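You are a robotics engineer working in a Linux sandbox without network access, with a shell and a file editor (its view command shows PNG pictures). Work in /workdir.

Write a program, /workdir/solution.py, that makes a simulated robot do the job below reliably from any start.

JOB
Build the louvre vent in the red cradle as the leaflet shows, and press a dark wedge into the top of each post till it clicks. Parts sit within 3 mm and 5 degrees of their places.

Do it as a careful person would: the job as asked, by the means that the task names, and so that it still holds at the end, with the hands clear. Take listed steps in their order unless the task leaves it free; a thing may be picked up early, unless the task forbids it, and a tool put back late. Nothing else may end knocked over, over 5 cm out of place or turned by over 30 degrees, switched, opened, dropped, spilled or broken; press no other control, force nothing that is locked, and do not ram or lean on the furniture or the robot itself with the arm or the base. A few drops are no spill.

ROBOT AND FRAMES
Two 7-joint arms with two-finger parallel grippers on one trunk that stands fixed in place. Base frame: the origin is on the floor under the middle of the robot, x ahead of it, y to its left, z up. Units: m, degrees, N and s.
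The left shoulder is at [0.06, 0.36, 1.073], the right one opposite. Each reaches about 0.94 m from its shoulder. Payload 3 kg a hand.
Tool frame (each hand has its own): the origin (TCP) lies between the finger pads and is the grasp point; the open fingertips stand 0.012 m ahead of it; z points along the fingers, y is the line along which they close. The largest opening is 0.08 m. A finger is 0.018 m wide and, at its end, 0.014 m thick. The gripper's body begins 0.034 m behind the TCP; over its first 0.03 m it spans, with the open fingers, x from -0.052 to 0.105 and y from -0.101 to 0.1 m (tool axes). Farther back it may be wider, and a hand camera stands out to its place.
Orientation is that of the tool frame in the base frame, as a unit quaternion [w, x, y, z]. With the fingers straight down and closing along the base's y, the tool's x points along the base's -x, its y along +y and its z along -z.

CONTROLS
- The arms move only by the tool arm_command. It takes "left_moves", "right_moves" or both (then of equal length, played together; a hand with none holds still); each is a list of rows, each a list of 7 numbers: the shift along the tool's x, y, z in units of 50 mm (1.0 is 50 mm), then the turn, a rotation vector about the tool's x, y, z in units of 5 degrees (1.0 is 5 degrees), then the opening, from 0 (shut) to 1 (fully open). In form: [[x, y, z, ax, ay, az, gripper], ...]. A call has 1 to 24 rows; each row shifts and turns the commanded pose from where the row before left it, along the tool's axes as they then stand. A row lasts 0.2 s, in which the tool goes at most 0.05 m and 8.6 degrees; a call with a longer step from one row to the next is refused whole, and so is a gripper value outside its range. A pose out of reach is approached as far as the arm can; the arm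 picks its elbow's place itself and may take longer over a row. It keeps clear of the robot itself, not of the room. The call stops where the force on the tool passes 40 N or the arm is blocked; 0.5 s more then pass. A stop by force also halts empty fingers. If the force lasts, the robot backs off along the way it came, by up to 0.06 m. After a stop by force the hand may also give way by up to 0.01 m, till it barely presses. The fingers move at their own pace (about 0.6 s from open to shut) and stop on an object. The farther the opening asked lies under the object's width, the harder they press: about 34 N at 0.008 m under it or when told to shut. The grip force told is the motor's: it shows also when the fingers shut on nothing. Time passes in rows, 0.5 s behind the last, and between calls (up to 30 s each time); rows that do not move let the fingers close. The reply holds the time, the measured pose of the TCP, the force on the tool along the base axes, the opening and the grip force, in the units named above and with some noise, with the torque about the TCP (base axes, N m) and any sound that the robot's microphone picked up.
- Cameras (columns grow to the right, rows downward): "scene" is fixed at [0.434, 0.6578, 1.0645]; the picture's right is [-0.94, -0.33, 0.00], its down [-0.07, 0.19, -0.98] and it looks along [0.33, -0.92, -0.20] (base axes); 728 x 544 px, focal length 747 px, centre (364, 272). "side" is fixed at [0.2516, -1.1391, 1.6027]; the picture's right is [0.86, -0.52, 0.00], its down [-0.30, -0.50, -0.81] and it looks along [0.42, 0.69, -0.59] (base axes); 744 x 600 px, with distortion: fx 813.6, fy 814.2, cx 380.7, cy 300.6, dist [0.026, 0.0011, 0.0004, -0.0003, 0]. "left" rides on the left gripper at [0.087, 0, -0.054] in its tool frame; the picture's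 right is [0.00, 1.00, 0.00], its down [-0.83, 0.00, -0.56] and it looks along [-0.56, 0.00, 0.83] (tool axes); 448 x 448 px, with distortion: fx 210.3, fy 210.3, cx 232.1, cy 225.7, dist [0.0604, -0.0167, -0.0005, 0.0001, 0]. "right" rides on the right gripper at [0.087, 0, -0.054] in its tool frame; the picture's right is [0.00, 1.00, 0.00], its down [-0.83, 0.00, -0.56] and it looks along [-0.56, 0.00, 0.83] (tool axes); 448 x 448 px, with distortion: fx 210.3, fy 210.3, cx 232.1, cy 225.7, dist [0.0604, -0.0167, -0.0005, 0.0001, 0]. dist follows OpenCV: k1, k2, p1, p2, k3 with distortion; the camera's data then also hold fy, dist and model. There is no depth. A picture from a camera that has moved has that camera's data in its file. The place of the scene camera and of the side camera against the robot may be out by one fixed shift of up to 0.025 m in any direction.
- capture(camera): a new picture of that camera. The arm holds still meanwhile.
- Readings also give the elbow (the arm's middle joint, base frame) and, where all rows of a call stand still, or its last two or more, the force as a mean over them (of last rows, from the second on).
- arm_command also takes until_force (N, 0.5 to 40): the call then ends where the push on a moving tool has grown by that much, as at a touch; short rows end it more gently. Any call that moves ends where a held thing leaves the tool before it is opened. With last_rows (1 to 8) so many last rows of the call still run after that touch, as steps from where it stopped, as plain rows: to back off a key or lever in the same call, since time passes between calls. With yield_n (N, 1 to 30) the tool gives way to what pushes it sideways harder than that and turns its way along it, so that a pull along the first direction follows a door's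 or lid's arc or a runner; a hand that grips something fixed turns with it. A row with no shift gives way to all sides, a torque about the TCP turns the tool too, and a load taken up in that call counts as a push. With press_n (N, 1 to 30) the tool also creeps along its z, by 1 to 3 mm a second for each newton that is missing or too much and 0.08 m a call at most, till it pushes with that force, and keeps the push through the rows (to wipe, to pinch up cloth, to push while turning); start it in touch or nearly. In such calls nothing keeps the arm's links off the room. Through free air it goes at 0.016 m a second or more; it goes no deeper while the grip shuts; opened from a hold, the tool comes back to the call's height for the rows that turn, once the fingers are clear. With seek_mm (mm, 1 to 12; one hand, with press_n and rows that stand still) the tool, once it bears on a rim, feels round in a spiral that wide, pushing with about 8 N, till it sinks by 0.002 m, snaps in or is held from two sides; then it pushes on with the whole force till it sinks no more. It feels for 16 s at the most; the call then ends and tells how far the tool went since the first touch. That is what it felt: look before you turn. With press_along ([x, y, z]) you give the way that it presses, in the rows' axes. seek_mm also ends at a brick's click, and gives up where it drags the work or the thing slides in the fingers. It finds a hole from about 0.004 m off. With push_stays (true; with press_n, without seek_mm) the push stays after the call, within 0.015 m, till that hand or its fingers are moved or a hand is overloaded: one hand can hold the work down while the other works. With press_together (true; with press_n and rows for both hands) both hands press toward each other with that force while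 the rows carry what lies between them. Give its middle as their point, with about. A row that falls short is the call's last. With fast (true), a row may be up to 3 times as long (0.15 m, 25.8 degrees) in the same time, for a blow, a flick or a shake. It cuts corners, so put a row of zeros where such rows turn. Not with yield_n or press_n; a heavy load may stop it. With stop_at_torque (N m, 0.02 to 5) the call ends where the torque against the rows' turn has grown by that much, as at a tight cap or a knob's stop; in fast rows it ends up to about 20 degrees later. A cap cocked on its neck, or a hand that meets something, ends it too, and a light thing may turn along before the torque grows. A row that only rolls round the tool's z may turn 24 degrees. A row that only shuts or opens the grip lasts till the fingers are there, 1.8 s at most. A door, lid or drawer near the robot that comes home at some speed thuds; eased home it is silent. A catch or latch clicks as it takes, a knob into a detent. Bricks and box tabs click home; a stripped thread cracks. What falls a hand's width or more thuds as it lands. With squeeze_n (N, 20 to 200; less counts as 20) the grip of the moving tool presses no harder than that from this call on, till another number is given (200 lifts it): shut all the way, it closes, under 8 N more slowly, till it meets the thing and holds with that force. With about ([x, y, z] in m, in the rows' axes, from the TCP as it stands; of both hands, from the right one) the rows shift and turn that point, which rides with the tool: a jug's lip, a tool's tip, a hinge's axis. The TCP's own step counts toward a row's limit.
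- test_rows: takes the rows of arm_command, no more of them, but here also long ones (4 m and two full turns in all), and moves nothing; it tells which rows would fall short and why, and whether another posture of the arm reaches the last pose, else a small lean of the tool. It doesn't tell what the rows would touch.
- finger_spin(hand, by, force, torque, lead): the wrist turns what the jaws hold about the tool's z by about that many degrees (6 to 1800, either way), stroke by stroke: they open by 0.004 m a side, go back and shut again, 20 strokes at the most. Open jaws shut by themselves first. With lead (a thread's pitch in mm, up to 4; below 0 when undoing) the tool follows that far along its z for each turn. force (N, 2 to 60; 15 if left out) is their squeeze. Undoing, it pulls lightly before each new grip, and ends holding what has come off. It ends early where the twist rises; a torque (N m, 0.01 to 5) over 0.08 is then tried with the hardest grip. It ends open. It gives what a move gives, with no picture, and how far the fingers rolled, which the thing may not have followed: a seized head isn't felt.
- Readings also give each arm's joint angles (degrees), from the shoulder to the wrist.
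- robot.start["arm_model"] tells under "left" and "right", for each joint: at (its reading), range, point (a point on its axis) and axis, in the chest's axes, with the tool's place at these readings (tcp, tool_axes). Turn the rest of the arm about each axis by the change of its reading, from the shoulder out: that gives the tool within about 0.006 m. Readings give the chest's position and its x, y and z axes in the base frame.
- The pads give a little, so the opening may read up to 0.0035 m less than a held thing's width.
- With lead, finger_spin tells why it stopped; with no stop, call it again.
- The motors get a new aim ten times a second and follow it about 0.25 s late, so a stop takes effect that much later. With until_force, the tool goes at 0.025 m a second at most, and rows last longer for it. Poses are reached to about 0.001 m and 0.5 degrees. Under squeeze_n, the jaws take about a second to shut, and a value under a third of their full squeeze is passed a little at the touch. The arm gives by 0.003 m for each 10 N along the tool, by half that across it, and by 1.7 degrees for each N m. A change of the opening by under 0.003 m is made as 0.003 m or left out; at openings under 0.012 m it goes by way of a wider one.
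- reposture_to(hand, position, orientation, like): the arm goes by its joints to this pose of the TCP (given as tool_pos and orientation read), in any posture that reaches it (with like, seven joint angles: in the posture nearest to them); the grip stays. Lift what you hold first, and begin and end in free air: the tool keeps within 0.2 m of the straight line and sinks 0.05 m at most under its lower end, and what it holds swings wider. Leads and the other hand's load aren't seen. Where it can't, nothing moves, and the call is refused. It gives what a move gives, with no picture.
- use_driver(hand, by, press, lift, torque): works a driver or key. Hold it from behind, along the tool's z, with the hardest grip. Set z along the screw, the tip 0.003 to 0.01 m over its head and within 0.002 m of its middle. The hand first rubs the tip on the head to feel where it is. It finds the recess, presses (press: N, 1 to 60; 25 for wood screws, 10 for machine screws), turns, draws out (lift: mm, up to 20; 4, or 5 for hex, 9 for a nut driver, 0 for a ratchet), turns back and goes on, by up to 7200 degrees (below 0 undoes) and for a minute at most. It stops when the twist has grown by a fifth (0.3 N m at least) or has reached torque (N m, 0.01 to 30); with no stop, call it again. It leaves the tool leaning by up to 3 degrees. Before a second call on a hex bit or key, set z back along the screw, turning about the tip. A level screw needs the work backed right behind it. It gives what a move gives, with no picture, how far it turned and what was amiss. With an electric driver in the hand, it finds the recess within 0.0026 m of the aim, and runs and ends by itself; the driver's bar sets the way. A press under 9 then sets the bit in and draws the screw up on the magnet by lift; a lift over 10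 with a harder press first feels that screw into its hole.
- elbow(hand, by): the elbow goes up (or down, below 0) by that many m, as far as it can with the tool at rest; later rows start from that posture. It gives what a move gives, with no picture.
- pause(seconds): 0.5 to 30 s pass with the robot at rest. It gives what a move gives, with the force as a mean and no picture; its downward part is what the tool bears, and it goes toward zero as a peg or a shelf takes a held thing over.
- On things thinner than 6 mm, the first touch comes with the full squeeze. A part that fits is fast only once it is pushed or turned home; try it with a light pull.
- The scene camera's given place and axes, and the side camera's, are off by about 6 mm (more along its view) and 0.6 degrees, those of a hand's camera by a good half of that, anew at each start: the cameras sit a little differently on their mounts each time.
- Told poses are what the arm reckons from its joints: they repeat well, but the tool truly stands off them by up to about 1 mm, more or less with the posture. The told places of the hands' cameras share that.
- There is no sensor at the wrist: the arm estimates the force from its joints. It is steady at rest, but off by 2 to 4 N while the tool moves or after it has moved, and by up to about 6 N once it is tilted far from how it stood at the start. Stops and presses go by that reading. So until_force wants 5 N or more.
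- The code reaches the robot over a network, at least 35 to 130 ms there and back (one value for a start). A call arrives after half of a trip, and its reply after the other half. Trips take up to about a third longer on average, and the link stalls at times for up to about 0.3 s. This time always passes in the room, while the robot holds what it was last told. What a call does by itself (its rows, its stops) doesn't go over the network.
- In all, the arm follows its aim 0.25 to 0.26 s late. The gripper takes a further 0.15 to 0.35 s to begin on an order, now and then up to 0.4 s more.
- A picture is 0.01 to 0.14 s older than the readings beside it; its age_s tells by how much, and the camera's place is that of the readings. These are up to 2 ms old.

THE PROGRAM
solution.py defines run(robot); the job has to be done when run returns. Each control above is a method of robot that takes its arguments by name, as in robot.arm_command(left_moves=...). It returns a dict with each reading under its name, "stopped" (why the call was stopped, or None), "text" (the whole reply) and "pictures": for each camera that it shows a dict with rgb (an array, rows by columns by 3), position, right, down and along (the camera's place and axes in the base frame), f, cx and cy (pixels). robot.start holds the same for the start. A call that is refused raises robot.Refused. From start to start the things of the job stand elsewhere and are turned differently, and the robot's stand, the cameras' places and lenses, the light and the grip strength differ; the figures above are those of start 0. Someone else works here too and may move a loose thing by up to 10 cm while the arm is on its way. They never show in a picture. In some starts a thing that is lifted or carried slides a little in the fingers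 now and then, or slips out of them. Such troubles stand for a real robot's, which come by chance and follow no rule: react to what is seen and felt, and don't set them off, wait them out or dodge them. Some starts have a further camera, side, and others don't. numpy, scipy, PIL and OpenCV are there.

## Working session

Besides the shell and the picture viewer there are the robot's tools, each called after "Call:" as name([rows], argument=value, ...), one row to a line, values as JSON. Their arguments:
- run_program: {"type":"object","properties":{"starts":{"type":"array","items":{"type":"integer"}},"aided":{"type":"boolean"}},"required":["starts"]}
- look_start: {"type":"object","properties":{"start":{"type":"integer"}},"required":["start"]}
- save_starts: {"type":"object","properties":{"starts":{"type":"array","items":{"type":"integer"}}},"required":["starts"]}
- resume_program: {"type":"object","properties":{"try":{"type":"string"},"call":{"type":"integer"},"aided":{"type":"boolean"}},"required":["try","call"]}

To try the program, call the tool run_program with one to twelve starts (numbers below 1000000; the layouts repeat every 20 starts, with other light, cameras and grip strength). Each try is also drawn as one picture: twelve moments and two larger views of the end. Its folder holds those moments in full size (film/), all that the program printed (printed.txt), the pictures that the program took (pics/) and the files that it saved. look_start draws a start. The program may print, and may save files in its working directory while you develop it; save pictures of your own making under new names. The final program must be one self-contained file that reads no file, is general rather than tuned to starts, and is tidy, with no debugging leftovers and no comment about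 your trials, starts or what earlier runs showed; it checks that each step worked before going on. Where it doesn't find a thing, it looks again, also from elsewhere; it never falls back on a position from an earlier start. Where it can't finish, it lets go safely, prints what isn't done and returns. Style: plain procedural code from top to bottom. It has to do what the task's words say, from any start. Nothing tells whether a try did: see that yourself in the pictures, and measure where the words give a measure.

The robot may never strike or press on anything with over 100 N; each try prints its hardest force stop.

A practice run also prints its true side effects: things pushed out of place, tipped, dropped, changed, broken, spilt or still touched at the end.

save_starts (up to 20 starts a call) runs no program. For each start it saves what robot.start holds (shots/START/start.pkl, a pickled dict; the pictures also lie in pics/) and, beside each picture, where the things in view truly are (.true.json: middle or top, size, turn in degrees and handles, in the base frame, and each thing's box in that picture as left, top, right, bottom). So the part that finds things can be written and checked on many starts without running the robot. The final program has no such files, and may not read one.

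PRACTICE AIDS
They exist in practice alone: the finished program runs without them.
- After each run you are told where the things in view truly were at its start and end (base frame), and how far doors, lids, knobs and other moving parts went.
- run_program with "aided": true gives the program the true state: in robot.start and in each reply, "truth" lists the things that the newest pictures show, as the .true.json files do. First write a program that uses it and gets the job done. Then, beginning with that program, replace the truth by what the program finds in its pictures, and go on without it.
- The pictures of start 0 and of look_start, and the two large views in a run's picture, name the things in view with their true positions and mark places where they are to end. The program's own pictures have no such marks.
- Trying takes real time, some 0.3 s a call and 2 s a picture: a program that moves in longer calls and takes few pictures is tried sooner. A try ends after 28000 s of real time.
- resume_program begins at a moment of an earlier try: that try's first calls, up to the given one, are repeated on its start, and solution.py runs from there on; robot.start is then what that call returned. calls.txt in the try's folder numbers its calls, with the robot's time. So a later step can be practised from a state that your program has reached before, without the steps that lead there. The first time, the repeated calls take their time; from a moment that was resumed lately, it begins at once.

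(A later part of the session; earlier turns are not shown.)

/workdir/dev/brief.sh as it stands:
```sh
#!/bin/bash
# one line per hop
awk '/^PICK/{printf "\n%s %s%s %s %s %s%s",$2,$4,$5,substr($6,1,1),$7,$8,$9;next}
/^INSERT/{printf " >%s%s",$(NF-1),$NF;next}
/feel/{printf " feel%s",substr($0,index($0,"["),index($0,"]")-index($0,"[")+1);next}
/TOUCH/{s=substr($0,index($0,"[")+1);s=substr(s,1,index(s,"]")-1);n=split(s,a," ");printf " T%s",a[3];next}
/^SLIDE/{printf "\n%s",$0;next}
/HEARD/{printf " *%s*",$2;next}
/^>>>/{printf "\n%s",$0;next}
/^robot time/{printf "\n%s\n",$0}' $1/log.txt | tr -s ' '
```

Call:
run_program(starts=[21,44,50,52,53,54,56,57], aided=true)

```text
start 21: the program ran to its end; ended at 789 s after 337 calls; force stops 0; side effects: none; picture: runs/019_start21/film.png
truly, at the start (base frame, m): red vent cradle middle [0.703, -0.249, 0.755], turned 134.0 degrees; dark bottom rail middle [0.741, -0.49, 0.762], turned -7.0 degrees; light top rail middle [0.769, -0.62, 0.759], turned 162.0 degrees; pale slat middle [0.765, 0.16, 0.804], turned -47.0 degrees; pale slat middle [0.763, 0.116, 0.804], turned -47.0 degrees; pale slat middle [0.762, 0.072, 0.804], turned -47.0 degrees; pale slat middle [0.76, 0.028, 0.804], turned -47.0 degrees; pale slat middle [0.758, -0.016, 0.804], turned -47.0 degrees; tenoned post middle [0.685, 0.165, 0.812], turned -92.0 degrees; tenoned post middle [0.678, -0.015, 0.812], turned -92.0 degrees; dark wedge middle [0.682, 0.1, 0.773], turned -92.0 degrees; dark wedge middle [0.681, 0.05, 0.773], turned -92.0 degrees; slat rack middle [0.722, 0.073, 0.754], turned -92.0 degrees; vent rail board middle [0.736, -0.532, 0.744], turned -97.0 degrees
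truly, at the end (base frame, m): red vent cradle middle [0.703, -0.249, 0.755], turned 134.0 degrees; dark bottom rail middle [0.703, -0.249, 0.773], turned -46.0 degrees; light top rail middle [0.703, -0.249, 0.876], turned 134.0 degrees; pale slat middle [0.68, -0.224, 0.825], turned 179.0 degrees; pale slat middle [0.656, -0.2, 0.825], turned 179.0 degrees; pale slat middle [0.727, -0.273, 0.825], turned 179.0 degrees; pale slat middle [0.703, -0.249, 0.825], turned -1.0 degrees; pale slat middle [0.75, -0.298, 0.825], turned -1.0 degrees; tenoned post middle [0.781, -0.331, 0.829], turned -46.0 degrees; tenoned post middle [0.625, -0.168, 0.829], turned 134.0 degrees; dark wedge middle [0.625, -0.168, 0.892], turned -46.0 degrees; dark wedge middle [0.781, -0.331, 0.892], turned 134.0 degrees; orange work shirt middle [0.723, 0.43, 0.751], its own corners (two of the hem, then the upper outer ends) [[0.88, 0.476, 0.748], [0.88, 0.384, 0.75], [0.778, 0.33, 0.75], [0.778, 0.531, 0.75]], the middle of its top edge [0.906, 0.43, 0.742], 29% lying open; vent rail board middle [0.736, -0.532, 0.744], turned -97.0 degrees
the slat has slipped out of the fingers
the slat has slipped out of the fingers
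the slat has slipped out of the fingers
the slat does not go into its seat
the slat has slipped out of the fingers
The vent is built.

start 44: the program ran to its end; ended at 407 s after 209 calls; force stops 0; side effects: none; picture: runs/019_start44/film.png
truly, at the start (base frame, m): red vent cradle middle [0.714, -0.189, 0.755], turned 179.0 degrees; dark bottom rail middle [0.778, -0.429, 0.762], turned -2.0 degrees; light top rail middle [0.719, -0.537, 0.759], turned -175.0 degrees; pale slat middle [0.756, 0.265, 0.804], turned -46.0 degrees; pale slat middle [0.756, 0.221, 0.804], turned -46.0 degrees; pale slat middle [0.755, 0.177, 0.804], turned -46.0 degrees; pale slat middle [0.754, 0.133, 0.804], turned -46.0 degrees; pale slat middle [0.754, 0.089, 0.804], turned -46.0 degrees; tenoned post middle [0.676, 0.268, 0.812], turned -91.0 degrees; tenoned post middle [0.674, 0.088, 0.812], turned -91.0 degrees; dark wedge middle [0.675, 0.203, 0.773], turned -91.0 degrees; dark wedge middle [0.675, 0.153, 0.773], turned -91.0 degrees; slat rack middle [0.715, 0.177, 0.754], turned -91.0 degrees; vent rail board middle [0.776, -0.471, 0.744], turned -92.0 degrees
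truly, at the end (base frame, m): red vent cradle middle [0.714, -0.189, 0.755], turned 179.0 degrees; dark bottom rail middle [0.714, -0.189, 0.773], turned -1.0 degrees; light top rail middle [0.714, -0.189, 0.876], turned 179.0 degrees; pale slat middle [0.748, -0.19, 0.825], turned 44.0 degrees; pale slat middle [0.68, -0.188, 0.825], turned 44.0 degrees; pale slat middle [0.646, -0.188, 0.825], turned 44.0 degrees; pale slat middle [0.782, -0.191, 0.825], turned -136.0 degrees; pale slat middle [0.714, -0.189, 0.825], turned -136.0 degrees; tenoned post middle [0.601, -0.187, 0.829], turned 179.0 degrees; tenoned post middle [0.827, -0.192, 0.829], turned 179.0 degrees; dark wedge middle [0.601, -0.187, 0.892], turned -1.0 degrees; dark wedge middle [0.827, -0.192, 0.892], turned 179.0 degrees; orange work shirt middle [0.723, 0.53, 0.751], its own corners (two of the hem, then the upper outer ends) [[0.881, 0.575, 0.748], [0.881, 0.483, 0.75], [0.778, 0.43, 0.75], [0.778, 0.63, 0.75]], the middle of its top edge [0.906, 0.53, 0.742], 29% lying open
the post has slipped out of the fingers
The vent is built.

start 50: the program ran to its end; ended at 686 s after 341 calls; force stops 0; side effects: none; picture: runs/019_start50/film.png
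truly, at the start (base frame, m): red vent cradle middle [0.746, -0.191, 0.755], turned 47.0 degrees; dark bottom rail middle [0.747, -0.416, 0.762], turned 173.0 degrees; light top rail middle [0.854, -0.533, 0.759], turned 170.0 degrees; pale slat middle [0.753, 0.265, 0.804], turned -43.0 degrees; pale slat middle [0.754, 0.221, 0.804], turned -43.0 degrees; pale slat middle [0.755, 0.177, 0.804], turned -43.0 degrees; pale slat middle [0.757, 0.133, 0.804], turned -43.0 degrees; pale slat middle [0.758, 0.089, 0.804], turned -43.0 degrees; tenoned post middle [0.655, 0.4, 0.765], turned 82.0 degrees; tenoned post middle [0.678, 0.084, 0.812], turned -88.0 degrees; dark wedge middle [0.675, 0.199, 0.773], turned -88.0 degrees; dark wedge middle [0.676, 0.149, 0.773], turned -88.0 degrees; slat rack middle [0.715, 0.175, 0.754], turned -88.0 degrees; orange work shirt middle [0.723, 0.53, 0.75], its own corners (two of the hem, then the upper outer ends) [[0.881, 0.575, 0.749], [0.881, 0.483, 0.75], [0.778, 0.43, 0.75], [0.778, 0.63, 0.75]], the middle of its top edge [0.906, 0.53, 0.742], 28% lying open
truly, at the end (base frame, m): red vent cradle middle [0.746, -0.191, 0.755], turned 47.0 degrees; dark bottom rail middle [0.746, -0.191, 0.773], turned -133.0 degrees; light top rail middle [0.746, -0.191, 0.876], turned -133.0 degrees; pale slat middle [0.746, -0.191, 0.825], turned -88.0 degrees; pale slat middle [0.792, -0.141, 0.825], turned -88.0 degrees; pale slat middle [0.723, -0.216, 0.825], turned 92.0 degrees; pale slat middle [0.769, -0.166, 0.825], turned -88.0 degrees; pale slat middle [0.7, -0.241, 0.825], turned 92.0 degrees; tenoned post middle [0.823, -0.108, 0.829], turned -133.0 degrees; tenoned post middle [0.669, -0.274, 0.829], turned -133.0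 degrees; dark wedge middle [0.823, -0.108, 0.892], turned -132.0 degrees; dark wedge middle [0.669, -0.274, 0.892], turned -132.0 degrees; orange work shirt middle [0.723, 0.53, 0.751], its own corners (two of the hem, then the upper outer ends) [[0.881, 0.575, 0.749], [0.881, 0.483, 0.75], [0.778, 0.43, 0.75], [0.778, 0.63, 0.75]], the middle of its top edge [0.906, 0.53, 0.742], 29% lying open
truly, parts that move: brown spares carton left bottom flap turns from 90 (shut) to 0 (open) degrees: 0 at the start, 0 to 0 on the way, 0 at the end; brown spares carton front bottom flap turns from 90 (shut) to 0 (open) degrees: 0 at the start, 0 to 0 on the way, 0 at the end
the slat has slipped out of the fingers
the slat has slipped out of the fingers
The vent is built.

start 52: the program ran to its end; ended at 585 s after 291 calls; force stops 0; side effects: none; picture: runs/019_start52/film.png
truly, at the start (base frame, m): red vent cradle middle [0.737, -0.221, 0.755], turned 60.0 degrees; dark bottom rail middle [0.74, -0.516, 0.762], turned 22.0 degrees; light top rail middle [0.771, -0.594, 0.759], turned 22.0 degrees; pale slat middle [0.76, 0.163, 0.804], turned -45.0 degrees; pale slat middle [0.76, 0.119, 0.804], turned -45.0 degrees; pale slat middle [0.76, 0.075, 0.804], turned -45.0 degrees; pale slat middle [0.76, 0.031, 0.804], turned -45.0 degrees; pale slat middle [0.76, -0.013, 0.804], turned -45.0 degrees; tenoned post middle [0.567, 0.138, 0.753], turned -17.0 degrees; tenoned post middle [0.566, 0.043, 0.753], turned -17.0 degrees; dark wedge middle [0.68, 0.1, 0.773], turned -90.0 degrees; dark wedge middle [0.68, 0.05, 0.773], turned -90.0 degrees; slat rack middle [0.72, 0.075, 0.754], turned -90.0 degrees; vent rail board middle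 [0.755, -0.555, 0.744], turned -68.0 degrees; orange work shirt middle [0.723, 0.43, 0.751], its own corners (two of the hem, then the upper outer ends) [[0.88, 0.476, 0.748], [0.88, 0.384, 0.75], [0.778, 0.33, 0.75], [0.778, 0.531, 0.75]], the middle of its top edge [0.906, 0.43, 0.742], 29% lying open
truly, at the end (base frame, m): red vent cradle middle [0.737, -0.221, 0.755], turned 60.0 degrees; dark bottom rail middle [0.737, -0.221, 0.773], turned 59.0 degrees; light top rail middle [0.737, -0.221, 0.876], turned 59.0 degrees; pale slat middle [0.772, -0.162, 0.825], turned 104.0 degrees; pale slat middle [0.754, -0.192, 0.825], turned -75.0 degrees; pale slat middle [0.737, -0.221, 0.825], turned -75.0 degrees; pale slat middle [0.72, -0.25, 0.825], turned -75.0 degrees; pale slat middle [0.702, -0.28, 0.825], turned -75.0 degrees; tenoned post middle [0.68, -0.318, 0.829], turned -121.0 degrees; tenoned post middle [0.794, -0.124, 0.83], turned -121.0 degrees; dark wedge middle [0.68, -0.318, 0.892], turned -121.0 degrees; dark wedge middle [0.794, -0.124, 0.892], turned -121.0 degrees; orange work shirt middle [0.723, 0.43, 0.751], its own corners (two of the hem, then the upper outer ends) [[0.88, 0.476, 0.748], [0.88, 0.384, 0.75], [0.778, 0.33, 0.75], [0.778, 0.531, 0.75]], the middle of its top edge [0.906, 0.43, 0.742], 29% lying open
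the slat has slipped out of the fingers
the wedge has slipped out of the fingers
The vent is built.

start 53: the program ran to its end; ended at 473 s after 225 calls; force stops 0; side effects: none; picture: runs/019_start53/film.png
truly, at the start (base frame, m): red vent cradle middle [0.732, -0.148, 0.755], turned 22.0 degrees; dark bottom rail middle [0.832, -0.417, 0.762], turned 179.0 degrees; light top rail middle [0.765, -0.536, 0.757], turned -14.0 degrees; pale slat middle [0.769, 0.26, 0.804], turned -42.0 degrees; pale slat middle [0.771, 0.216, 0.804], turned -42.0 degrees; pale slat middle [0.773, 0.172, 0.804], turned -42.0 degrees; pale slat middle [0.776, 0.128, 0.804], turned -42.0 degrees; pale slat middle [0.778, 0.084, 0.804], turned -42.0 degrees; tenoned post middle [0.577, 0.241, 0.753], turned 36.0 degrees; tenoned post middle [0.698, 0.078, 0.812], turned -87.0 degrees; dark wedge middle [0.692, 0.193, 0.773], turned -87.0 degrees; dark wedge middle [0.695, 0.143, 0.773], turned -87.0 degrees; slat rack middle [0.734, 0.17, 0.754], turned -87.0 degrees; vent rail board middle [0.759, -0.442, 0.744], turned -98.0 degrees
truly, at the end (base frame, m): red vent cradle middle [0.732, -0.149, 0.755], turned 22.0 degrees; dark bottom rail middle [0.732, -0.148, 0.773], turned -158.0 degrees; light top rail middle [0.732, -0.148, 0.876], turned 22.0 degrees; pale slat middle [0.795, -0.123, 0.825], turned -113.0 degrees; pale slat middle [0.732, -0.148, 0.825], turned 67.0 degrees; pale slat middle [0.7, -0.161, 0.825], turned 67.0 degrees; pale slat middle [0.668, -0.173, 0.825], turned 67.0 degrees; pale slat middle [0.763, -0.136, 0.825], turned -113.0 degrees; tenoned post middle [0.837, -0.107, 0.829], turned -158.0 degrees; tenoned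 post middle [0.627, -0.19, 0.829], turned -158.0 degrees; dark wedge middle [0.627, -0.19, 0.892], turned 22.0 degrees; dark wedge middle [0.837, -0.107, 0.892], turned -159.0 degrees; orange work shirt middle [0.723, 0.53, 0.751], its own corners (two of the hem, then the upper outer ends) [[0.881, 0.575, 0.748], [0.881, 0.483, 0.75], [0.778, 0.43, 0.75], [0.778, 0.63, 0.75]], the middle of its top edge [0.906, 0.53, 0.742], 29% lying open; vent rail board middle [0.759, -0.442, 0.744], turned -98.0 degrees
the post has slipped out of the fingers
The vent is built.

start 54: the program ran to its end; ended at 505 s after 248 calls; force stops 0; side effects: none; picture: runs/019_start54/film.png
truly, at the start (base frame, m): red vent cradle middle [0.776, -0.124, 0.755], turned 167.0 degrees; dark bottom rail middle [0.781, -0.373, 0.762], turned -14.0 degrees; light top rail middle [0.76, -0.455, 0.759], turned -14.0 degrees; pale slat middle [0.769, 0.295, 0.804], turned -48.0 degrees; pale slat middle [0.766, 0.251, 0.804], turned -48.0 degrees; pale slat middle [0.764, 0.208, 0.804], turned -48.0 degrees; pale slat middle [0.762, 0.164, 0.804], turned -48.0 degrees; pale slat middle [0.759, 0.12, 0.804], turned -48.0 degrees; tenoned post middle [0.689, 0.302, 0.812], turned -93.0 degrees; tenoned post middle [0.679, 0.122, 0.812], turned -93.0 degrees; dark wedge middle [0.685, 0.237, 0.773], turned -93.0 degrees; dark wedge middle [0.683, 0.187, 0.773], turned -93.0 degrees; slat rack middle [0.724, 0.21, 0.754], turned -93.0 degrees; vent rail board middle [0.77, -0.414, 0.744], turned -104.0 degrees; orange work shirt middle [0.723, 0.58, 0.751], its own corners (two of the hem, then the upper outer ends) [[0.881, 0.625, 0.748], [0.881, 0.533, 0.75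], [0.778, 0.48, 0.75], [0.778, 0.68, 0.75]], the middle of its top edge [0.906, 0.58, 0.742], 29% lying open
truly, at the end (base frame, m): red vent cradle middle [0.776, -0.124, 0.755], turned 167.0 degrees; dark bottom rail middle [0.776, -0.124, 0.773], turned -14.0 degrees; light top rail middle [0.776, -0.124, 0.876], turned -14.0 degrees; pale slat middle [0.743, -0.116, 0.825], turned 31.0 degrees; pale slat middle [0.776, -0.124, 0.825], turned 31.0 degrees; pale slat middle [0.71, -0.108, 0.825], turned 31.0 degrees; pale slat middle [0.809, -0.132, 0.825], turned -149.0 degrees; pale slat middle [0.842, -0.14, 0.825], turned -149.0 degrees; tenoned post middle [0.666, -0.098, 0.829], turned -13.0 degrees; tenoned post middle [0.886, -0.151, 0.829], turned 166.0 degrees; dark wedge middle [0.666, -0.098, 0.892], turned -13.0 degrees; dark wedge middle [0.886, -0.151, 0.892], turned 166.0 degrees; orange work shirt middle [0.723, 0.58, 0.751], its own corners (two of the hem, then the upper outer ends) [[0.881, 0.625, 0.748], [0.881, 0.533, 0.75], [0.778, 0.48, 0.75], [0.778, 0.68, 0.75]], the middle of its top edge [0.906, 0.58, 0.742], 29% lying open
the bottom rail has slipped out of the fingers
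the slat has slipped out of the fingers
The vent is built.

start 56: the program ran to its end; ended at 628 s after 328 calls; force stops 0; side effects: none; picture: runs/019_start56/film.png
truly, at the start (base frame, m): red vent cradle middle [0.779, -0.212, 0.755], turned 37.0 degrees; dark bottom rail middle [0.825, -0.521, 0.762], turned 170.0 degrees; light top rail middle [0.702, -0.605, 0.759], turned -3.0 degrees; pale slat middle [0.764, 0.158, 0.804], turned -48.0 degrees; pale slat middle [0.761, 0.114, 0.804], turned -48.0 degrees; pale slat middle [0.758, 0.07, 0.804], turned -48.0 degrees; pale slat middle [0.756, 0.026, 0.804], turned -48.0 degrees; pale slat middle [0.753, -0.018, 0.804], turned -48.0 degrees; tenoned post middle [0.684, 0.165, 0.812], turned -93.0 degrees; tenoned post middle [0.673, -0.015, 0.812], turned -93.0 degrees; dark wedge middle [0.68, 0.1, 0.773], turned -93.0 degrees; dark wedge middle [0.677, 0.05, 0.773], turned -93.0 degrees; slat rack middle [0.718, 0.073, 0.754], turned -93.0 degrees
truly, at the end (base frame, m): red vent cradle middle [0.779, -0.212, 0.755], turned 37.0 degrees; dark bottom rail middle [0.779, -0.212, 0.773], turned -143.0 degrees; light top rail middle [0.779, -0.212, 0.876], turned 37.0 degrees; pale slat middle [0.724, -0.254, 0.825], turned 82.0 degrees; pale slat middle [0.752, -0.233, 0.825], turned -98.0 degrees; pale slat middle [0.806, -0.192, 0.825], turned -98.0 degrees; pale slat middle [0.779, -0.212, 0.825], turned 82.0 degrees; pale slat middle [0.833, -0.171, 0.825], turned -98.0 degrees; tenoned post middle [0.869, -0.144, 0.829], turned -143.0 degrees; tenoned post middle [0.688, -0.281, 0.829], turned -143.0 degrees; dark wedge middle [0.688, -0.281, 0.892], turned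 -143.0 degrees; dark wedge middle [0.869, -0.144, 0.892], turned -143.0 degrees; orange work shirt middle [0.723, 0.43, 0.751], its own corners (two of the hem, then the upper outer ends) [[0.88, 0.475, 0.748], [0.881, 0.383, 0.75], [0.778, 0.33, 0.75], [0.778, 0.53, 0.75]], the middle of its top edge [0.906, 0.43, 0.742], 29% lying open; vent rail board middle [0.738, -0.536, 0.744], turned -91.0 degrees
the slat has slipped out of the fingers
the slat has slipped out of the fingers
the slat has slipped out of the fingers
the slat has slipped out of the fingers
the post has slipped out of the fingers
the top rail has slipped out of the fingers
The vent is built.

start 57: the program ran to its end; ended at 797 s after 375 calls; force stops 1, the hardest at 40 N; side effects: none; picture: runs/019_start57/film.png
truly, at the start (base frame, m): red vent cradle middle [0.756, -0.121, 0.755], turned 102.0 degrees; dark bottom rail middle [0.814, -0.422, 0.762], turned -18.0 degrees; light top rail middle [0.741, -0.474, 0.759], turned 163.0 degrees; pale slat middle [0.774, 0.292, 0.804], turned -48.0 degrees; pale slat middle [0.772, 0.248, 0.804], turned -48.0 degrees; pale slat middle [0.77, 0.204, 0.804], turned -48.0 degrees; pale slat middle [0.768, 0.16, 0.804], turned -48.0 degrees; pale slat middle [0.765, 0.116, 0.804], turned -48.0 degrees; tenoned post middle [0.587, 0.303, 0.753], turned 26.0 degrees; tenoned post middle [0.685, 0.119, 0.812], turned -93.0 degrees; dark wedge middle [0.691, 0.233, 0.773], turned -93.0 degrees; dark wedge middle [0.689, 0.184, 0.773], turned -93.0 degrees; vent rail board middle [0.801, -0.462, 0.744], turned -108.0 degrees; slat rack middle [0.73, 0.206, 0.754], turned -93.0 degrees
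truly, at the end (base frame, m): red vent cradle middle [0.754, -0.121, 0.755], turned 102.0 degrees; dark bottom rail middle [0.754, -0.122, 0.773], turned 102.0 degrees; light top rail middle [0.754, -0.122, 0.876], turned -78.0 degrees; pale slat middle [0.768, -0.188, 0.825], turned -33.0 degrees; pale slat middle [0.761, -0.155, 0.825], turned -33.0 degrees; pale slat middle [0.754, -0.122, 0.825], turned -33.0 degrees; pale slat middle [0.747, -0.088, 0.825], turned -33.0 degrees; pale slat middle [0.74, -0.055, 0.825], turned 147.0 degrees; tenoned post middle [0.731, -0.011, 0.829], turned -78.0 degrees; tenoned post middle [0.777, -0.232, 0.829], turned -79.0 degrees; dark wedge middle [0.731, -0.011, 0.892], turned -78.0 degrees; dark wedge middle [0.777, -0.232, 0.892], turned -79.0 degrees; orange work shirt middle [0.723, 0.58, 0.751], its own corners (two of the hem, then the upper outer ends) [[0.88, 0.626, 0.748], [0.88, 0.534, 0.75], [0.778, 0.48, 0.75], [0.778, 0.681, 0.75]], the middle of its top edge [0.906, 0.58, 0.742], 29% lying open
the bottom rail has slipped out of the fingers
the bottom rail does not go into its seat
no arm can bring the bottom rail to its seat
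the slat has slipped out of the fingers
no arm can bring the slat to its seat
The vent is built.
```

```bash
cd /workdir; for s in 21 57 56; do echo "== $s"; dev/brief.sh runs/019_start$s | cut -c1-200 | grep -v "^$" | head -32; done
```

```text
== 21
7 bottomrail r w44 lean0 >('cradle',0) T3.7
25 slat5 r w40 lean0 >rail',0) T4.4
40 slat3 r w40 lean12 >rail',1) T3.5
55 slat4 r w40 lean12 >rail',2)
>>> TESTDROP ['slat 4'] [0.7407, -0.0696, 1.0011]
>>> the slat has slipped out of the fingers
74 slat4 r w40 lean135
78 slat4 r w40 lean-105 T6.9
90 slat4 l w40 lean-20 >rail',4) T17.6 feel[ -1. 1.7 -13. ]
110 slat4 r w40 lean0 >rail',2) T2.5
126 slat2 r w40 lean-20
>>> the slat has slipped out of the fingers
138 slat1 r w40 lean-28 >rail',3)
>>> TESTDROP ['slat 1'] [0.7562, 0.1168, 1.0009]
>>> the slat has slipped out of the fingers
153 slat1 r w40 lean-28 >rail',3) T18.7 feel[2.4 1.2 0.2] T18.8 feel[ 3.5 1.5 -0.1] T18.3 feel[-0.7 3.1 0.1]
>>> the slat does not go into its seat >rail',4) T18.3 feel[0.1 2.6 0.2] T18.3
>>> the slat has slipped out of the fingers
200 slat1 l w40 lean-105
211 slat1 r w40 lean0 >rail',3) T4.2
229 slat2 l w40 lean-20 >rail',4) T18.2 feel[ 0.2 1.9 -13.7]
247 post2 r w44 lean0 >rail',1) T18.3 feel[ 0. -1.4 -15.2]
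265 post1 r w44 lean-20 >rail',0) T19. feel[ -0.8 0. -14.3]
282 toprail r w44 lean0 >rail',0) T4.2
299 wedge2 r w20 lean0 >rail',1) *snap* T15.3
315 wedge1 l w20 lean0 >rail',0) T17.7 *snap*
>>> The vent is built.
robot time 788 real 1299 cpu 161 calls 335
== 57
11 bottomrail r w44 lean0 >('cradle',0)
>>> TESTDROP ['bottom rail'] [0.7795, -0.2521, 0.9143]
>>> the bottom rail has slipped out of the fingers
27 bottomrail r w44 lean0
29 bottomrail r w44 lean0 >('cradle',0) T12.6 feel[-1.5 -0.7 -4.3] T9.1 feel[-1. -2.2 -2.6] T8.6 feel[-2.4 0.4 -2.8]
>>> the bottom rail does not go into its seat T9.9
>>> no arm can bring the bottom rail to its seat
69 bottomrail r w44 lean-8 >('cradle',0) T13. feel[-0.9 0.8 -9.3]
88 slat5 r w40 lean-20 >rail',0)
>>> TESTDROP ['slat 5'] [0.7657, 0.1174, 0.9937]
>>> the slat has slipped out of the fingers
102 slat1 l w6 lean-36 >rail',4) T16.7 feel[ -2.1 -1.7 -14.6]
118 slat2 l w6 lean-12 >rail',0) T14.9 feel[ -1.3 1.1 -13. ]
135 slat2 r w40 lean0 >rail',3)
151 slat3 l w6 lean-12 >rail',0) T17.3 feel[ 2. 1.1 -13.7]
168 slat3 r w40 lean0 >rail',2)
184 slat4 l w6 lean-12 >rail',0)
200 slat4 r w40 lean0 >rail',1) T17. feel[ 0.5 0.7 -13.6]
>>> no arm can bring the slat to its seat
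SLIDE 224 slat 5 left [0.8166 0.0113 0.7581|-172.5 -26.0 -30.4] [0.8566 0.1013 0.7581|-172.5 -26.0 -30.4] T12.2
232 post2 l w44 lean0 >('bench',4) T2.8
247 slat5 l w40 lean120 T6.8
258 slat5 r w40 lean0 >rail',0) T2.5
276 post2 r w44 lean0 >rail',1) T3.9
291 post1 l w44 lean105
303 post1 r w44 lean0 >rail',0) T4.4
320 toprail r w44 lean0 >rail',0) T15. feel[ -0.8 -0.8 -11.1]
338 wedge2 r w20 lean-20 >rail',0) *snap* T17.1
354 wedge1 l w20 lean0 >rail',1) *snap*
>>> The vent is built.
robot time 797 real 1209 cpu 183 calls 373
== 56
9 bottomrail r w44 lean0 >('cradle',0) T8.4 feel[-1.3 -1.1 -4.9]
28 slat5 r w40 lean-12 >rail',4)
43 slat3 r w40 lean12 >rail',3) T16.4 feel[ -0.3 -0.1 -13.4]
60 slat4 r w40 lean12 >rail',2)
>>> TESTDROP ['slat 4'] [0.773, -0.1437, 1.0004]
>>> the slat has slipped out of the fingers
74 slat4 r w40 lean-90 T5.9
86 slat4 l w40 lean-12 >('rack',4) T4.6
104 slat4 r w40 lean0 >rail',2)
>>> TESTDROP ['slat 4'] [0.7655, -0.1037, 1.002]
>>> the slat has slipped out of the fingers
118 slat4 r w40 lean-105 *thud*
>>> the slat has slipped out of the fingers
133 slat4 l w40 lean-90 T5.4
145 slat4 r w40 lean0 >rail',2)
163 slat2 r w40 lean-20
>>> the slat has slipped out of the fingers
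175 slat2 r w40 lean-20 >rail',1) T3.
191 slat1 r w40 lean-28 >rail',0) T4.3
206 post1 r w22 lean-20 >rail',1)
221 post2 r w44 lean0
>>> the post has slipped out of the fingers
235 post2 l w26 lean-90
245 post2 r w44 lean0 >rail',0) T3.3
263 toprail r w44 lean0 >rail',0) *thud*
>>> the top rail has slipped out of the fingers
276 toprail r w44 lean0 >rail',0) T3.6
293 wedge2 r w20 lean-20 >rail',0) *snap* T16.9
309 wedge1 r w20 lean0 >rail',1) *snap* T16.
>>> The vent is built.
robot time 628 real 948 cpu 151 calls 326
```

```bash
cd /workdir && sed -n '/^PICK 27/,/^PICK 88/p' runs/019_start57/log.txt | cut -c1-165 | head -90; python3 dev/err.py 019_start57 25 86 "bottom rail,cradle" | cut -c1-200
```

```text
PICK 27 t=70 bottom rail right w44 lean 0 x0 z26 [0.7720 -0.2509 0.7675|-0.6 0.7 179.0]
    travel 28 right [ 0.772 -0.251  0.9  ] q [8.0, 40.6, 1.1, 84.4, -1.2, 54.4, 10.3] est [ 0.631 54.448  9.926]
   look 29 right t=74 faint 22
     fit bottom rail 0.30 (e0.30 c0.73 L1293) d [ 6.2 -1.7 10.5] mm [-0.1 -0.  -0.1] deg
     discover bottom rail right 0.73 [0.7370 -0.2481 0.7687|-1.8 0.5 178.9]
PICK 29 t=74 bottom rail right w44 lean 0 x0 z26 [0.7370 -0.2481 0.7687|-1.8 0.5 178.9]
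    travel 30 right [ 0.736 -0.248  0.9  ] q [8.7, 34.4, 0.9, 95.4, -1.5, 49.1, 11.8] est [ 0.595 49.219 11.442]
   look 31 right t=77 faint 23
     fit bottom rail 0.66 (e0.67 c0.69 L1284) d [ 1.7 -0.   0.4] mm [0.  0.1 0. ] deg
     discover bottom rail right 0.57 [0.7339 -0.2447 0.7702|-0.5 -12.4 178.6]
   look 33 right t=80 faint 20
     fit bottom rail 0.76 (e0.76 c0.69 L1417) d [-1.   0.1  0.6] mm [-0.4 -1.  -0.1] deg
    follow 35 right err [ 0.3 -0.1  0.3] [0.1 0.  0. ] F [-0.2 -0.2 -2.1] o 0.066 
    fingers right 0 -> 0.0436 32.8 [ 1.   0.  -2.2]
INSERT 37 t=87 bottom rail ('cradle', 0)
    travel 38 right [ 0.758 -0.121  0.914] q [15.4, 43.6, 5.0, 77.2, -4.2, 59.3, 9.2] est [ 0.652 59.333  7.206]
   look 39 right t=89 faint 20
     fit bottom rail 0.76 (e0.76 c0.66 L1383) d [-0.1  0.6 -0.4] mm [ 0.1  0.1 -0.1] deg
     fit cradle      0.81 (e0.82 c0.76 L1291) d [-1.3 -0.3  0.7] mm [-0.   0.1 -0. ] deg
     discover cradle right 0.76 [0.7576 -0.1196 0.7381|0.1 0.1 -78.0]
    travel 40 right [ 0.758 -0.119  0.817] q [5.5, 54.0, 18.4, 76.4, -18.3, 52.4, -74.2] est [  0.652  51.02  -83.462]
   look 41 right t=95 faint 20
     fit bottom rail 0.59 (e0.74 c0.40 L1407) d [-0.4 -0.3 -0.7] mm [-0.   0.2 -0. ] deg
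     fit cradle      0.96 (e0.97 c0.83 L1056) d [-1.2 -2.2  0.7] mm [ 0.1  0.1 -0. ] deg
    follow 42 right err [ 0.9  0.3 12.6] [ 0.2 -0.1 -0.1] F [-1.2  1.  -2.2] o 0.0436 TOUCH
    feel [-1.5 -0.7 -4.3] F [ 2.4 -0.6 -5.3] it sank and bears again, or is held from two sides; the comm
   look 44 right t=104 faint 20
     fit bottom rail 0.65 (e0.76 c0.46 L1377) d [ 0.5 -0.3  0.4] mm [-0.  -2.3 -0.6] deg
   look 46 right t=106 faint 20
     fit bottom rail 0.68 (e0.79 c0.46 L1344) d [ 0.1 -0.1  0.1] mm [ 0.  -0.  -0.1] deg
     fit cradle      0.95 (e0.96 c0.77 L1011) d [-0.7  0.   0.2] mm [0.  0.1 0. ] deg
    follow 47 right err [ 0.5 -0.4  9.1] [ 0.5 -0.2 -0.2] F [ 0.8 -0.4 -3. ] o 0.0436 TOUCH
    feel [-1.  -2.2 -2.6] F [ 6.2  0.3 -1.3] 
   look 49 right t=126 faint 20
     fit bottom rail 0.67 (e0.78 c0.46 L1359) d [-0.6 -0.1  1.9] mm [-0.  -2.   0.9] deg
    follow 50 right err [-1.9  0.9 -0.1] [-0.1  0.1 -0.6] F [-0.5  0.8 -3.7] o 0.0436 
   look 51 right t=127 faint 18
     fit bottom rail 0.66 (e0.77 c0.46 L1356) d [-0.2  0.1  0.3] mm [ 0.  -0.1  0.1] deg
     fit cradle      0.82 (e0.83 c0.96 L956) d [-0.3 -0.8  0.2] mm [-0.2  0.  -0.1] deg
    follow 52 right err [ 0.3 -0.2  8.6] [0.3 0.1 0.2] F [ 0.4 -0.2 -2.7] o 0.0436 TOUCH
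    feel [-2.4  0.4 -2.8] F [7.4 1.8 2.5] 
   look 54 right t=148 faint 20
     fit bottom rail 0.65 (e0.77 c0.46 L1328) d [-1.  -0.   2.7] mm [-0.  -0.7  0.2] deg
    follow 55 right err [-3.  -1.4 -4.9] [-0.4  0.4 -0.5] F [ 1.3  0.6 -4.1] o 0.0436 
>>> the bottom rail does not go into its seat
SETDOWN bottom rail
    travel 60 right [0.64  0.001 0.921] q [13.1, 34.7, 22.5, 94.6, -16.0, 54.0, -59.7] est [  0.597  52.745 -68.952]
    follow 62 right err [0.2 1.  9.9] [-0.   0.   0.1] F [ 3.   0.8 -1.7] o 0.0436 TOUCH
    fingers right 0.064 -> 0.0632 0.1 [-0.1  0.8 -1. ]
>>> no arm can bring the bottom rail to its seat
FIND 66 bottom rail
    follow 67 right err [1.9 0.5 0.8] [0.  0.1 0.3] F [ 0.6  0.5 -1.7] o 0.0636 
    travel 67 right [ 0.47 -0.45  1.08] q [-0.1, -22.8, -11.3, 140.4, -4.9, 62.1, -8.7] est [  0.397  61.951 -12.585]
    travel 68 left [0.6   0.003 0.948] q [17.2, 25.6, 18.2, 103.5, -9.7, 52.5, 39.7] est [ 0.565 52.001 33.651]
   look 69 left t=172 faint 21
     fit cradle      0.83 (e0.84 c0.70 L1493) d [ 4.4 -2.7 -0.7] mm [-0.1  0.1 -0.6] deg
     fit rack        0.83 (e0.84 c0.90 L1566) d [-0.9  1.  -0. ] mm [-0.1  0.  -0.1] deg
     discover bottom rail left 0.84 [0.6347 0.0322 0.7390|-0.1 1.0 -77.7]
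     locate bottom rail 0.84 None
PICK 69 t=172 bottom rail right w44 lean -8 x0 z26 [0.6347 0.0322 0.7390|-0.1 1.0 -77.7]
    travel 70 left [0.47 0.45 1.08] q [-8.0, -22.6, -4.3, 140.8, -1.7, 61.7, -11.2] est [  0.395  61.682 -12.846]
    follow 71 right err [ 1.7 -2.4 -1. ] [-0.1  0.   0. ] F [ 0.3 -0.2 -2.8] o 0.0668 
    travel 71 right [0.635 0.032 0.902] q [23.5, 35.9, 10.6, 94.0, 2.9, 48.3, -72.0] est [  0.601  49.031 -76.646]
   look 72 right t=181 faint 30
     fit bottom rail 0.90 (e0.91 c0.73 L1097) d [-1.1  1.1  1.7] mm [ 0.1 -0.4  0.3] deg
     discover bottom rail right 0.94 [0.6353 0.0350 0.7394|-0.4 0.2 -77.4]
   look 74 right t=185 faint 25
     fit bottom rail 0.85 (e0.95 c0.50 L1338) d [-1.6  0.2 -1.1] mm [ 0.3 -0.1 -0.2] deg
    follow 76 right err [-0.1  0.7  0.1] [-0.1  0.3 -0.2] F [ 0.  -1.4 -3.3] o 0.0668 
    fingers right 0 -> 0.0436 31.8 [-0.2 -1.3 -3.1]
INSERT 78 t=191 bottom rail ('cradle', 0)
    travel 79 right [ 0.753 -0.123  0.915] q [29.6, 38.5, -12.9, 89.2, 9.8, 45.0, 1.9] est [ 0.616 44.532  8.216]
   look 80 right t=195 faint 22
     fit bottom rail 0.85 (e0.85 c0.85 L1350) d [-0.3  0.3  0.1] mm [-0.   0.1  0.2] deg
     fit cradle      0.86 (e0.86 c0.73 L1090) d [-1.9  3.5  0.7] mm [-0.   0.   0.3] deg
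     discover cradle right 0.81 [0.7555 -0.1204 0.7384|-0.0 0.1 -78.3]
    travel 81 right [ 0.756 -0.12   0.816] q [12.3, 51.7, 7.0, 78.5, 3.8, 49.5, -87.0] est [  0.648  50.025 -90.558]
   look 82 right t=201 faint 21
     fit bottom rail 0.48 (e0.63 c0.37 L1362) d [ 0.2 -0.2 -0.3] mm [-0.   0.1  0. ] deg
    follow 83 right err [-1.2 -0.3 13. ] [-0.3  0.3  0.3] F [-0.6  1.1 -4.4] o 0.0436 TOUCH
    feel [-0.9  0.8 -9.3] F [ 1.5  0.6 -0.6] it sank and bears again, or is held from two sides; the comm
   look 85 right t=208 faint 21
     fit bottom rail 0.58 (e0.82 c0.31 L1372) d [-0.4 -0.1  0.5] mm [-0.  -0.8 -0.2] deg
    fingers right 0.066 -> 0.0656 0.1 [ 1.6  0.6 -1.4]
   look 88 right t=211 faint 20
     fit cradle      0.95 (e0.95 c0.65 L2519) d [-0.7 -2.1  1.7] mm [-0.1  0.  -0. ] deg
     fit bottom rail 0.81 (e0.97 c0.44 L1342) d [0.2 0.  0.3] mm [-0.  0. -0.] deg
PICK 88 t=211 slat 5 right w40 lean -20 x0 z104 [0.7648 0.1149 0.7467|-0.0 0.1 -48.4]
PICK 276 t=610 post 2 right w44 lean 0 x0 z94 [0.6418 -0.0991 0.7386|0.1 0.1 -0.5]
    travel 277 right [ 0.642 -0.099  0.909] q [38.9, 27.3, -16.0, 106.9, 10.3, 47.2, 18.4] est [ 0.551 46.681 24.667]
25 r cradle@Non d[ 0.5 -2.4 -2.4] tilt 0/0 yaw -0 | bottom rail@Non d[-3.3  0.5  5.8] tilt 1/0 yaw -0
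27 r cradle@Non d[-0.2 -2.2 -2.3] tilt 0/0 yaw 0 | bottom rail@Non d[ 2.9 -1.7 -2.5] tilt 1/0 yaw -0
29 r cradle@Non d[-0.2 -2.2 -2.3] tilt 0/0 yaw 0 | bottom rail@Non d[-32.3   0.4  -1.3] tilt 1/0 yaw -0
31 r cradle@Non d[-0.2 -2.2 -2.3] tilt 0/0 yaw 0 | bottom rail@Non d[-34.    0.4  -0.9] tilt 1/0 yaw -0
33 r cradle@Non d[-0.2 -2.2 -2.3] tilt 0/0 yaw 0 | bottom rail@Non d[-34.    0.4  -0.9] tilt 1/0 yaw -0
39 r cradle@Non d[ 1.  -1.8 -1.9] tilt 0/0 yaw 0 | bottom rail@rig d[-32.6   0.8  -0.6] tilt 0/0 yaw -0
41 r cradle@Non d[ 2.2  0.3 -1.7] tilt 0/0 yaw -0 | bottom rail@rig d[-32.3   0.5  -0.5] tilt 0/0 yaw 0
44 r cradle@Non d[ 2.2  0.3 -1.7] tilt 0/0 yaw -0 | bottom rail@rig d[-32.9  -0.1  -2. ] tilt 3/2 yaw 0
46 r cradle@Non d[ 3.   0.3 -2. ] tilt 0/0 yaw 0 | bottom rail@rig d[-32.8  -0.1  -1.7] tilt 2/2 yaw 0
49 r cradle@Non d[ 2.8 -0.7 -2. ] tilt 0/0 yaw 0 | bottom rail@rig d[-32.6   0.   -2.5] tilt 2/2 yaw -0
51 r cradle@Non d[ 3.1  0.1 -1.9] tilt 0/0 yaw -0 | bottom rail@rig d[-32.8  -0.4  -1.8] tilt 2/2 yaw 0
54 r cradle@Non d[ 3.8 -1.1 -1.9] tilt 0/0 yaw -0 | bottom rail@rig d[-31.1   0.3  -5.1] tilt 2/2 yaw -0
69 l cradle@Non d[-1.6  1.9 -2.7] tilt 0/0 yaw -1 | bottom rail@Non d[-1.6  1.5 -1. ] tilt 1/0 yaw 0
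72 r cradle@Non d[-1.6  1.9 -2.7] tilt 0/0 yaw -1 | bottom rail@Non d[-0.6  0.3  0.7] tilt 1/0 yaw 1
74 r cradle@Non d[-1.6  1.9 -2.7] tilt 0/0 yaw -1 | bottom rail@Non d[-0.6  0.3  0.7] tilt 1/0 yaw 1
80 r cradle@Non d[ 0.3 -1.6 -1.6] tilt 0/0 yaw -0 | bottom rail@rig d[ 1.7  0.6 -0.5] tilt 0/0 yaw -0
82 r cradle@Non d[ 0.3 -1.6 -1.6] tilt 0/0 yaw -0 | bottom rail@rig d[ 2.  -0.3  1.4] tilt 0/0 yaw 0
85 r cradle@Non d[ 0.3 -1.6 -1.6] tilt 0/0 yaw -0 | bottom rail@rig d[ 2.   0.2 -0.9] tilt 1/0 yaw -0
```

```bash
cd /workdir && sed -n '/^PICK 153/,/^PICK 200/p' runs/019_start21/log.txt | cut -c1-165 | head -64; python3 dev/err.py 019_start21 153 196 "bottom rail" | cut -c1-200
```

```text
PICK 153 t=341 slat 1 right w40 lean -28 x0 z104 [0.7480 0.1118 0.7732|0.9 6.7 132.0]
    follow 154 left err [-0.9 -2.3  0.2] [-0.2  0.2  0.3] F [0.3 0.3 0.5] o 0.08 
    travel 154 left [0.47 0.45 1.08] q [3.2, -23.5, -14.3, 140.9, -6.2, 62.4, -6.7] est [  0.395  62.14  -11.906]
    travel 155 right [0.753 0.12  0.918] q [28.7, 55.1, 8.9, 64.1, -7.3, 38.4, -5.0] est [ 0.681 38.157 -9.633]
   look 156 right t=350 faint 27
     fit slat 1      0.77 (e0.78 c0.92 L456) d [ 5.   0.5 -3.4] mm [0.4 0.8 0.2] deg
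     discover slat 1 right 0.60 [0.7513 0.1119 0.7708|1.4 6.1 124.9]
    follow 158 right err [-0.  -0.2 -1. ] [0.1 0.  0. ] F [-0.9  0.2 -0.2] o 0.0625 
    fingers right 0 -> 0.0396 41.0 [ 0.3  1.1 -1.1]
INSERT 160 t=358 slat 1 ('bottom rail', 3)
    travel 161 right [ 0.68  -0.225  1.001] q [-24.7, 21.1, 34.1, 108.4, 20.7, 51.7, -94.7] est [   0.55    56.039 -102.026]
   look 162 right t=362 faint 33
     fit slat 1      0.69 (e0.70 c0.90 L486) d [ 0.1 -0.  -0.8] mm [ 0.1 -2.8  0. ] deg
     fit cradle      0.85 (e0.86 c0.74 L1785) d [ 0.4  0.2 -0.4] mm [-0.  -0.2 -0.1] deg
     discover cradle right 0.85 [0.7036 -0.2485 0.7391|-0.1 -0.1 -45.8]
   look 164 right t=367 faint 33
     fit slat 1      0.59 (e0.60 c0.69 L388) d [ 0.  -0.1  0. ] mm [0.  0.1 0. ] deg
     fit cradle      0.76 (e0.76 c0.65 L2810) d [-0.2  0.2 -0. ] mm [-0.1 -0.2  0.1] deg
    follow 165 right err [-0.2 -0.6 18.7] [-0.1  0.  -0.1] F [-1.3  1.6  0.5] o 0.0396 TOUCH
    feel [2.4 1.2 0.2] F [-3.4  2.4  6.5] 
   look 167 right t=387 faint 34
     fit slat 1      0.74 (e0.77 c0.59 L298) d [ 2.5 -0.4 -0.3] mm [-0.   5.3 -0. ] deg
    follow 168 right err [ 0.7 -1.8 -4. ] [-0.4 -0.1  1. ] F [ 0.9  1.3 -1.1] o 0.0395 
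   look 169 right t=388 faint 33
     fit slat 1      0.77 (e0.80 c0.82 L335) d [ 0.1 -0.  -0. ] mm [ 0.  -0.3 -0. ] deg
     fit cradle      0.71 (e0.72 c0.67 L2877) d [0.5 0.3 0.1] mm [-0.   0.   0.2] deg
    follow 170 right err [-0.4 -0.5 18.8] [ 0.1  0.1 -0.1] F [-0.9  1.7  1.4] o 0.0395 TOUCH
    feel [ 3.5  1.5 -0.1] F [-4.5  1.4  8.7] 
   look 172 right t=408 faint 33
     fit slat 1      0.57 (e0.73 c0.41 L334) d [-0.1  0.5  0. ] mm [0.3 0.2 0. ] deg
    follow 173 right err [ 0.  -0.7 -3.7] [-0.4 -0.4 -0.6] F [-1.6  1.2 -1.6] o 0.0395 
   look 174 right t=409 faint 34
     fit slat 1      0.72 (e0.74 c0.63 L364) d [ 0.  -0.3  0.2] mm [ 0.1  0.1 -0. ] deg
     fit cradle      0.81 (e0.81 c0.67 L2783) d [ 0.8 -0.9  0.4] mm [ 0.2  0.2 -0.5] deg
    follow 175 right err [ 0.2  0.  18.3] [0.1 0.4 0.3] F [0.3 0.7 0.7] o 0.0395 TOUCH
    feel [-0.7  3.1  0.1] F [-5.2 -1.7  8.3] 
   look 177 right t=428 faint 34
     fit slat 1      0.56 (e0.74 c0.38 L316) d [-0.  -0.1 -0.2] mm [ 0.1  0.2 -0. ] deg
    follow 178 right err [-0.3  0.6 -5. ] [ 0.1 -0.5  1.1] F [ 0.1  0.9 -3.7] o 0.0395 
>>> the slat does not go into its seat
INSERT 182 t=434 slat 1 ('bottom rail', 4)
    travel 183 right [ 0.656 -0.204  1.003] q [-2.1, 14.5, 10.8, 113.2, 35.7, 52.8, -103.2] est [   0.527   54.229 -103.865]
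   look 184 right t=435 faint 32
     fit slat 1      0.69 (e0.70 c0.90 L462) d [ 0.1 -0.   0. ] mm [ 0.1 -0.1 -0. ] deg
     fit cradle      0.94 (e0.95 c0.66 L1336) d [-0.9  0.2 -0.4] mm [ 0.  0. -0.] deg
     discover cradle right 0.94 [0.7038 -0.2484 0.7393|0.2 0.0 -45.8]
   look 186 right t=439 faint 33
     fit slat 1      0.63 (e0.64 c0.73 L462) d [ 0.1 -0.2 -0.3] mm [-0.1 -0.2 -0. ] deg
     fit cradle      0.83 (e0.85 c0.58 L2323) d [ 0.3  1.1 -0.1] mm [ 0.1 -0.   0.2] deg
    follow 187 right err [ 0.2 -0.1 18.3] [-0.2  0.1 -0.1] F [-0.9  0.6  1.5] o 0.039 TOUCH
    feel [0.1 2.6 0.2] F [-3.7 -1.9  7.3] 
   look 189 right t=459 faint 34
     fit slat 1      0.61 (e0.63 c0.73 L419) d [ 0.   0.1 -0. ] mm [-0. -0.  0.] deg
    follow 190 right err [-0.8  1.8 -4.2] [ 0.3 -0.4  1. ] F [-0.6  0.5 -3.4] o 0.0384 
   look 191 right t=460 faint 34
     fit slat 1      0.64 (e0.66 c0.83 L414) d [ 0.1 -0.   0.2] mm [-0.  -0.1  0. ] deg
     fit cradle      0.82 (e0.87 c0.56 L2256) d [ 0.4 -1.   0.3] mm [ 0.  -0.   0.1] deg
    follow 192 right err [ 0.5 -0.1 18.3] [ 0.2 -0.3  0.3] F [-1.8  1.6 -0.3] o 0.0384 TOUCH
>>> the slat has slipped out of the fingers
FIND 196 slat 1
    travel 197 right [ 0.616 -0.197  0.959] q [23.6, 13.1, -7.5, 119.1, 2.2, 47.9, 15.0] est [ 0.5   47.951 16.55 ]
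   look 198 right t=477 faint 28
     fit cradle      0.78 (e0.78 c0.67 L2694) d [-0.7 -0.  -0.2] mm [0.1 0.1 0. ] deg
     fit rack        0.84 (e0.85 c0.97 L1123) d [-3.4 -1.8  0.1] mm [-0.   0.1  0.1] deg
153 l bottom rail@cra d[ 0.2  0.5 -1.6] tilt 0/0 yaw 0
156 r bottom rail@cra d[ 0.2  0.5 -1.6] tilt 0/0 yaw 0
162 r slat 1@rig d[ 1.   2.  -0.7] tilt 3/2 yaw -11 | bottom rail@cra d[ 0.3  0.7 -1. ] tilt 0/0 yaw 0
164 r slat 1@rig d[ 1.5  2.1 -0.3] tilt 0/1 yaw -11 | bottom rail@cra d[ 0.3  0.9 -0.6] tilt 0/0 yaw 0
167 r slat 1@rig d[ 0.6  0.6 -0.9] tilt 5/3 yaw -11 | bottom rail@cra d[ 0.3  0.9 -0.6] tilt 0/0 yaw 0
169 r slat 1@rig d[ 1.5  0.7 -1.7] tilt 5/3 yaw -11 | bottom rail@cra d[ 0.8  1.3 -0.6] tilt 0/0 yaw 1
172 r slat 1@rig d[ 0.6  4.4 -0.9] tilt 1/2 yaw -11 | bottom rail@cra d[ 0.8  1.3 -0.6] tilt 0/0 yaw 1
174 r slat 1@rig d[ 1.1  4.2 -1.1] tilt 1/2 yaw -12 | bottom rail@cra d[ 1.2  0.7 -0.1] tilt 0/0 yaw 0
177 r slat 1@rig d[ 1.3  3.4 -1. ] tilt 1/2 yaw -11 | bottom rail@cra d[ 1.2  0.7 -0.1] tilt 0/0 yaw 0
184 r slat 1@rig d[ 1.1  2.  -0.9] tilt 0/2 yaw -19 | bottom rail@cra d[-0.2  0.8 -0.7] tilt 0/0 yaw 0
186 r slat 1@rig d[ 1.3  1.9 -0.4] tilt 1/2 yaw -19 | bottom rail@cra d[ 0.2  1.9 -0.4] tilt 0/0 yaw 0
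189 r slat 1@rig d[ 1.4  4.3 -1. ] tilt 1/5 yaw -22 | bottom rail@cra d[ 0.2  1.9 -0.4] tilt 0/0 yaw 0
191 r slat 1@rig d[ 1.1  4.5 -1.6] tilt 1/5 yaw -22 | bottom rail@cra d[0.7 0.9 0. ] tilt 0/0 yaw 0
```

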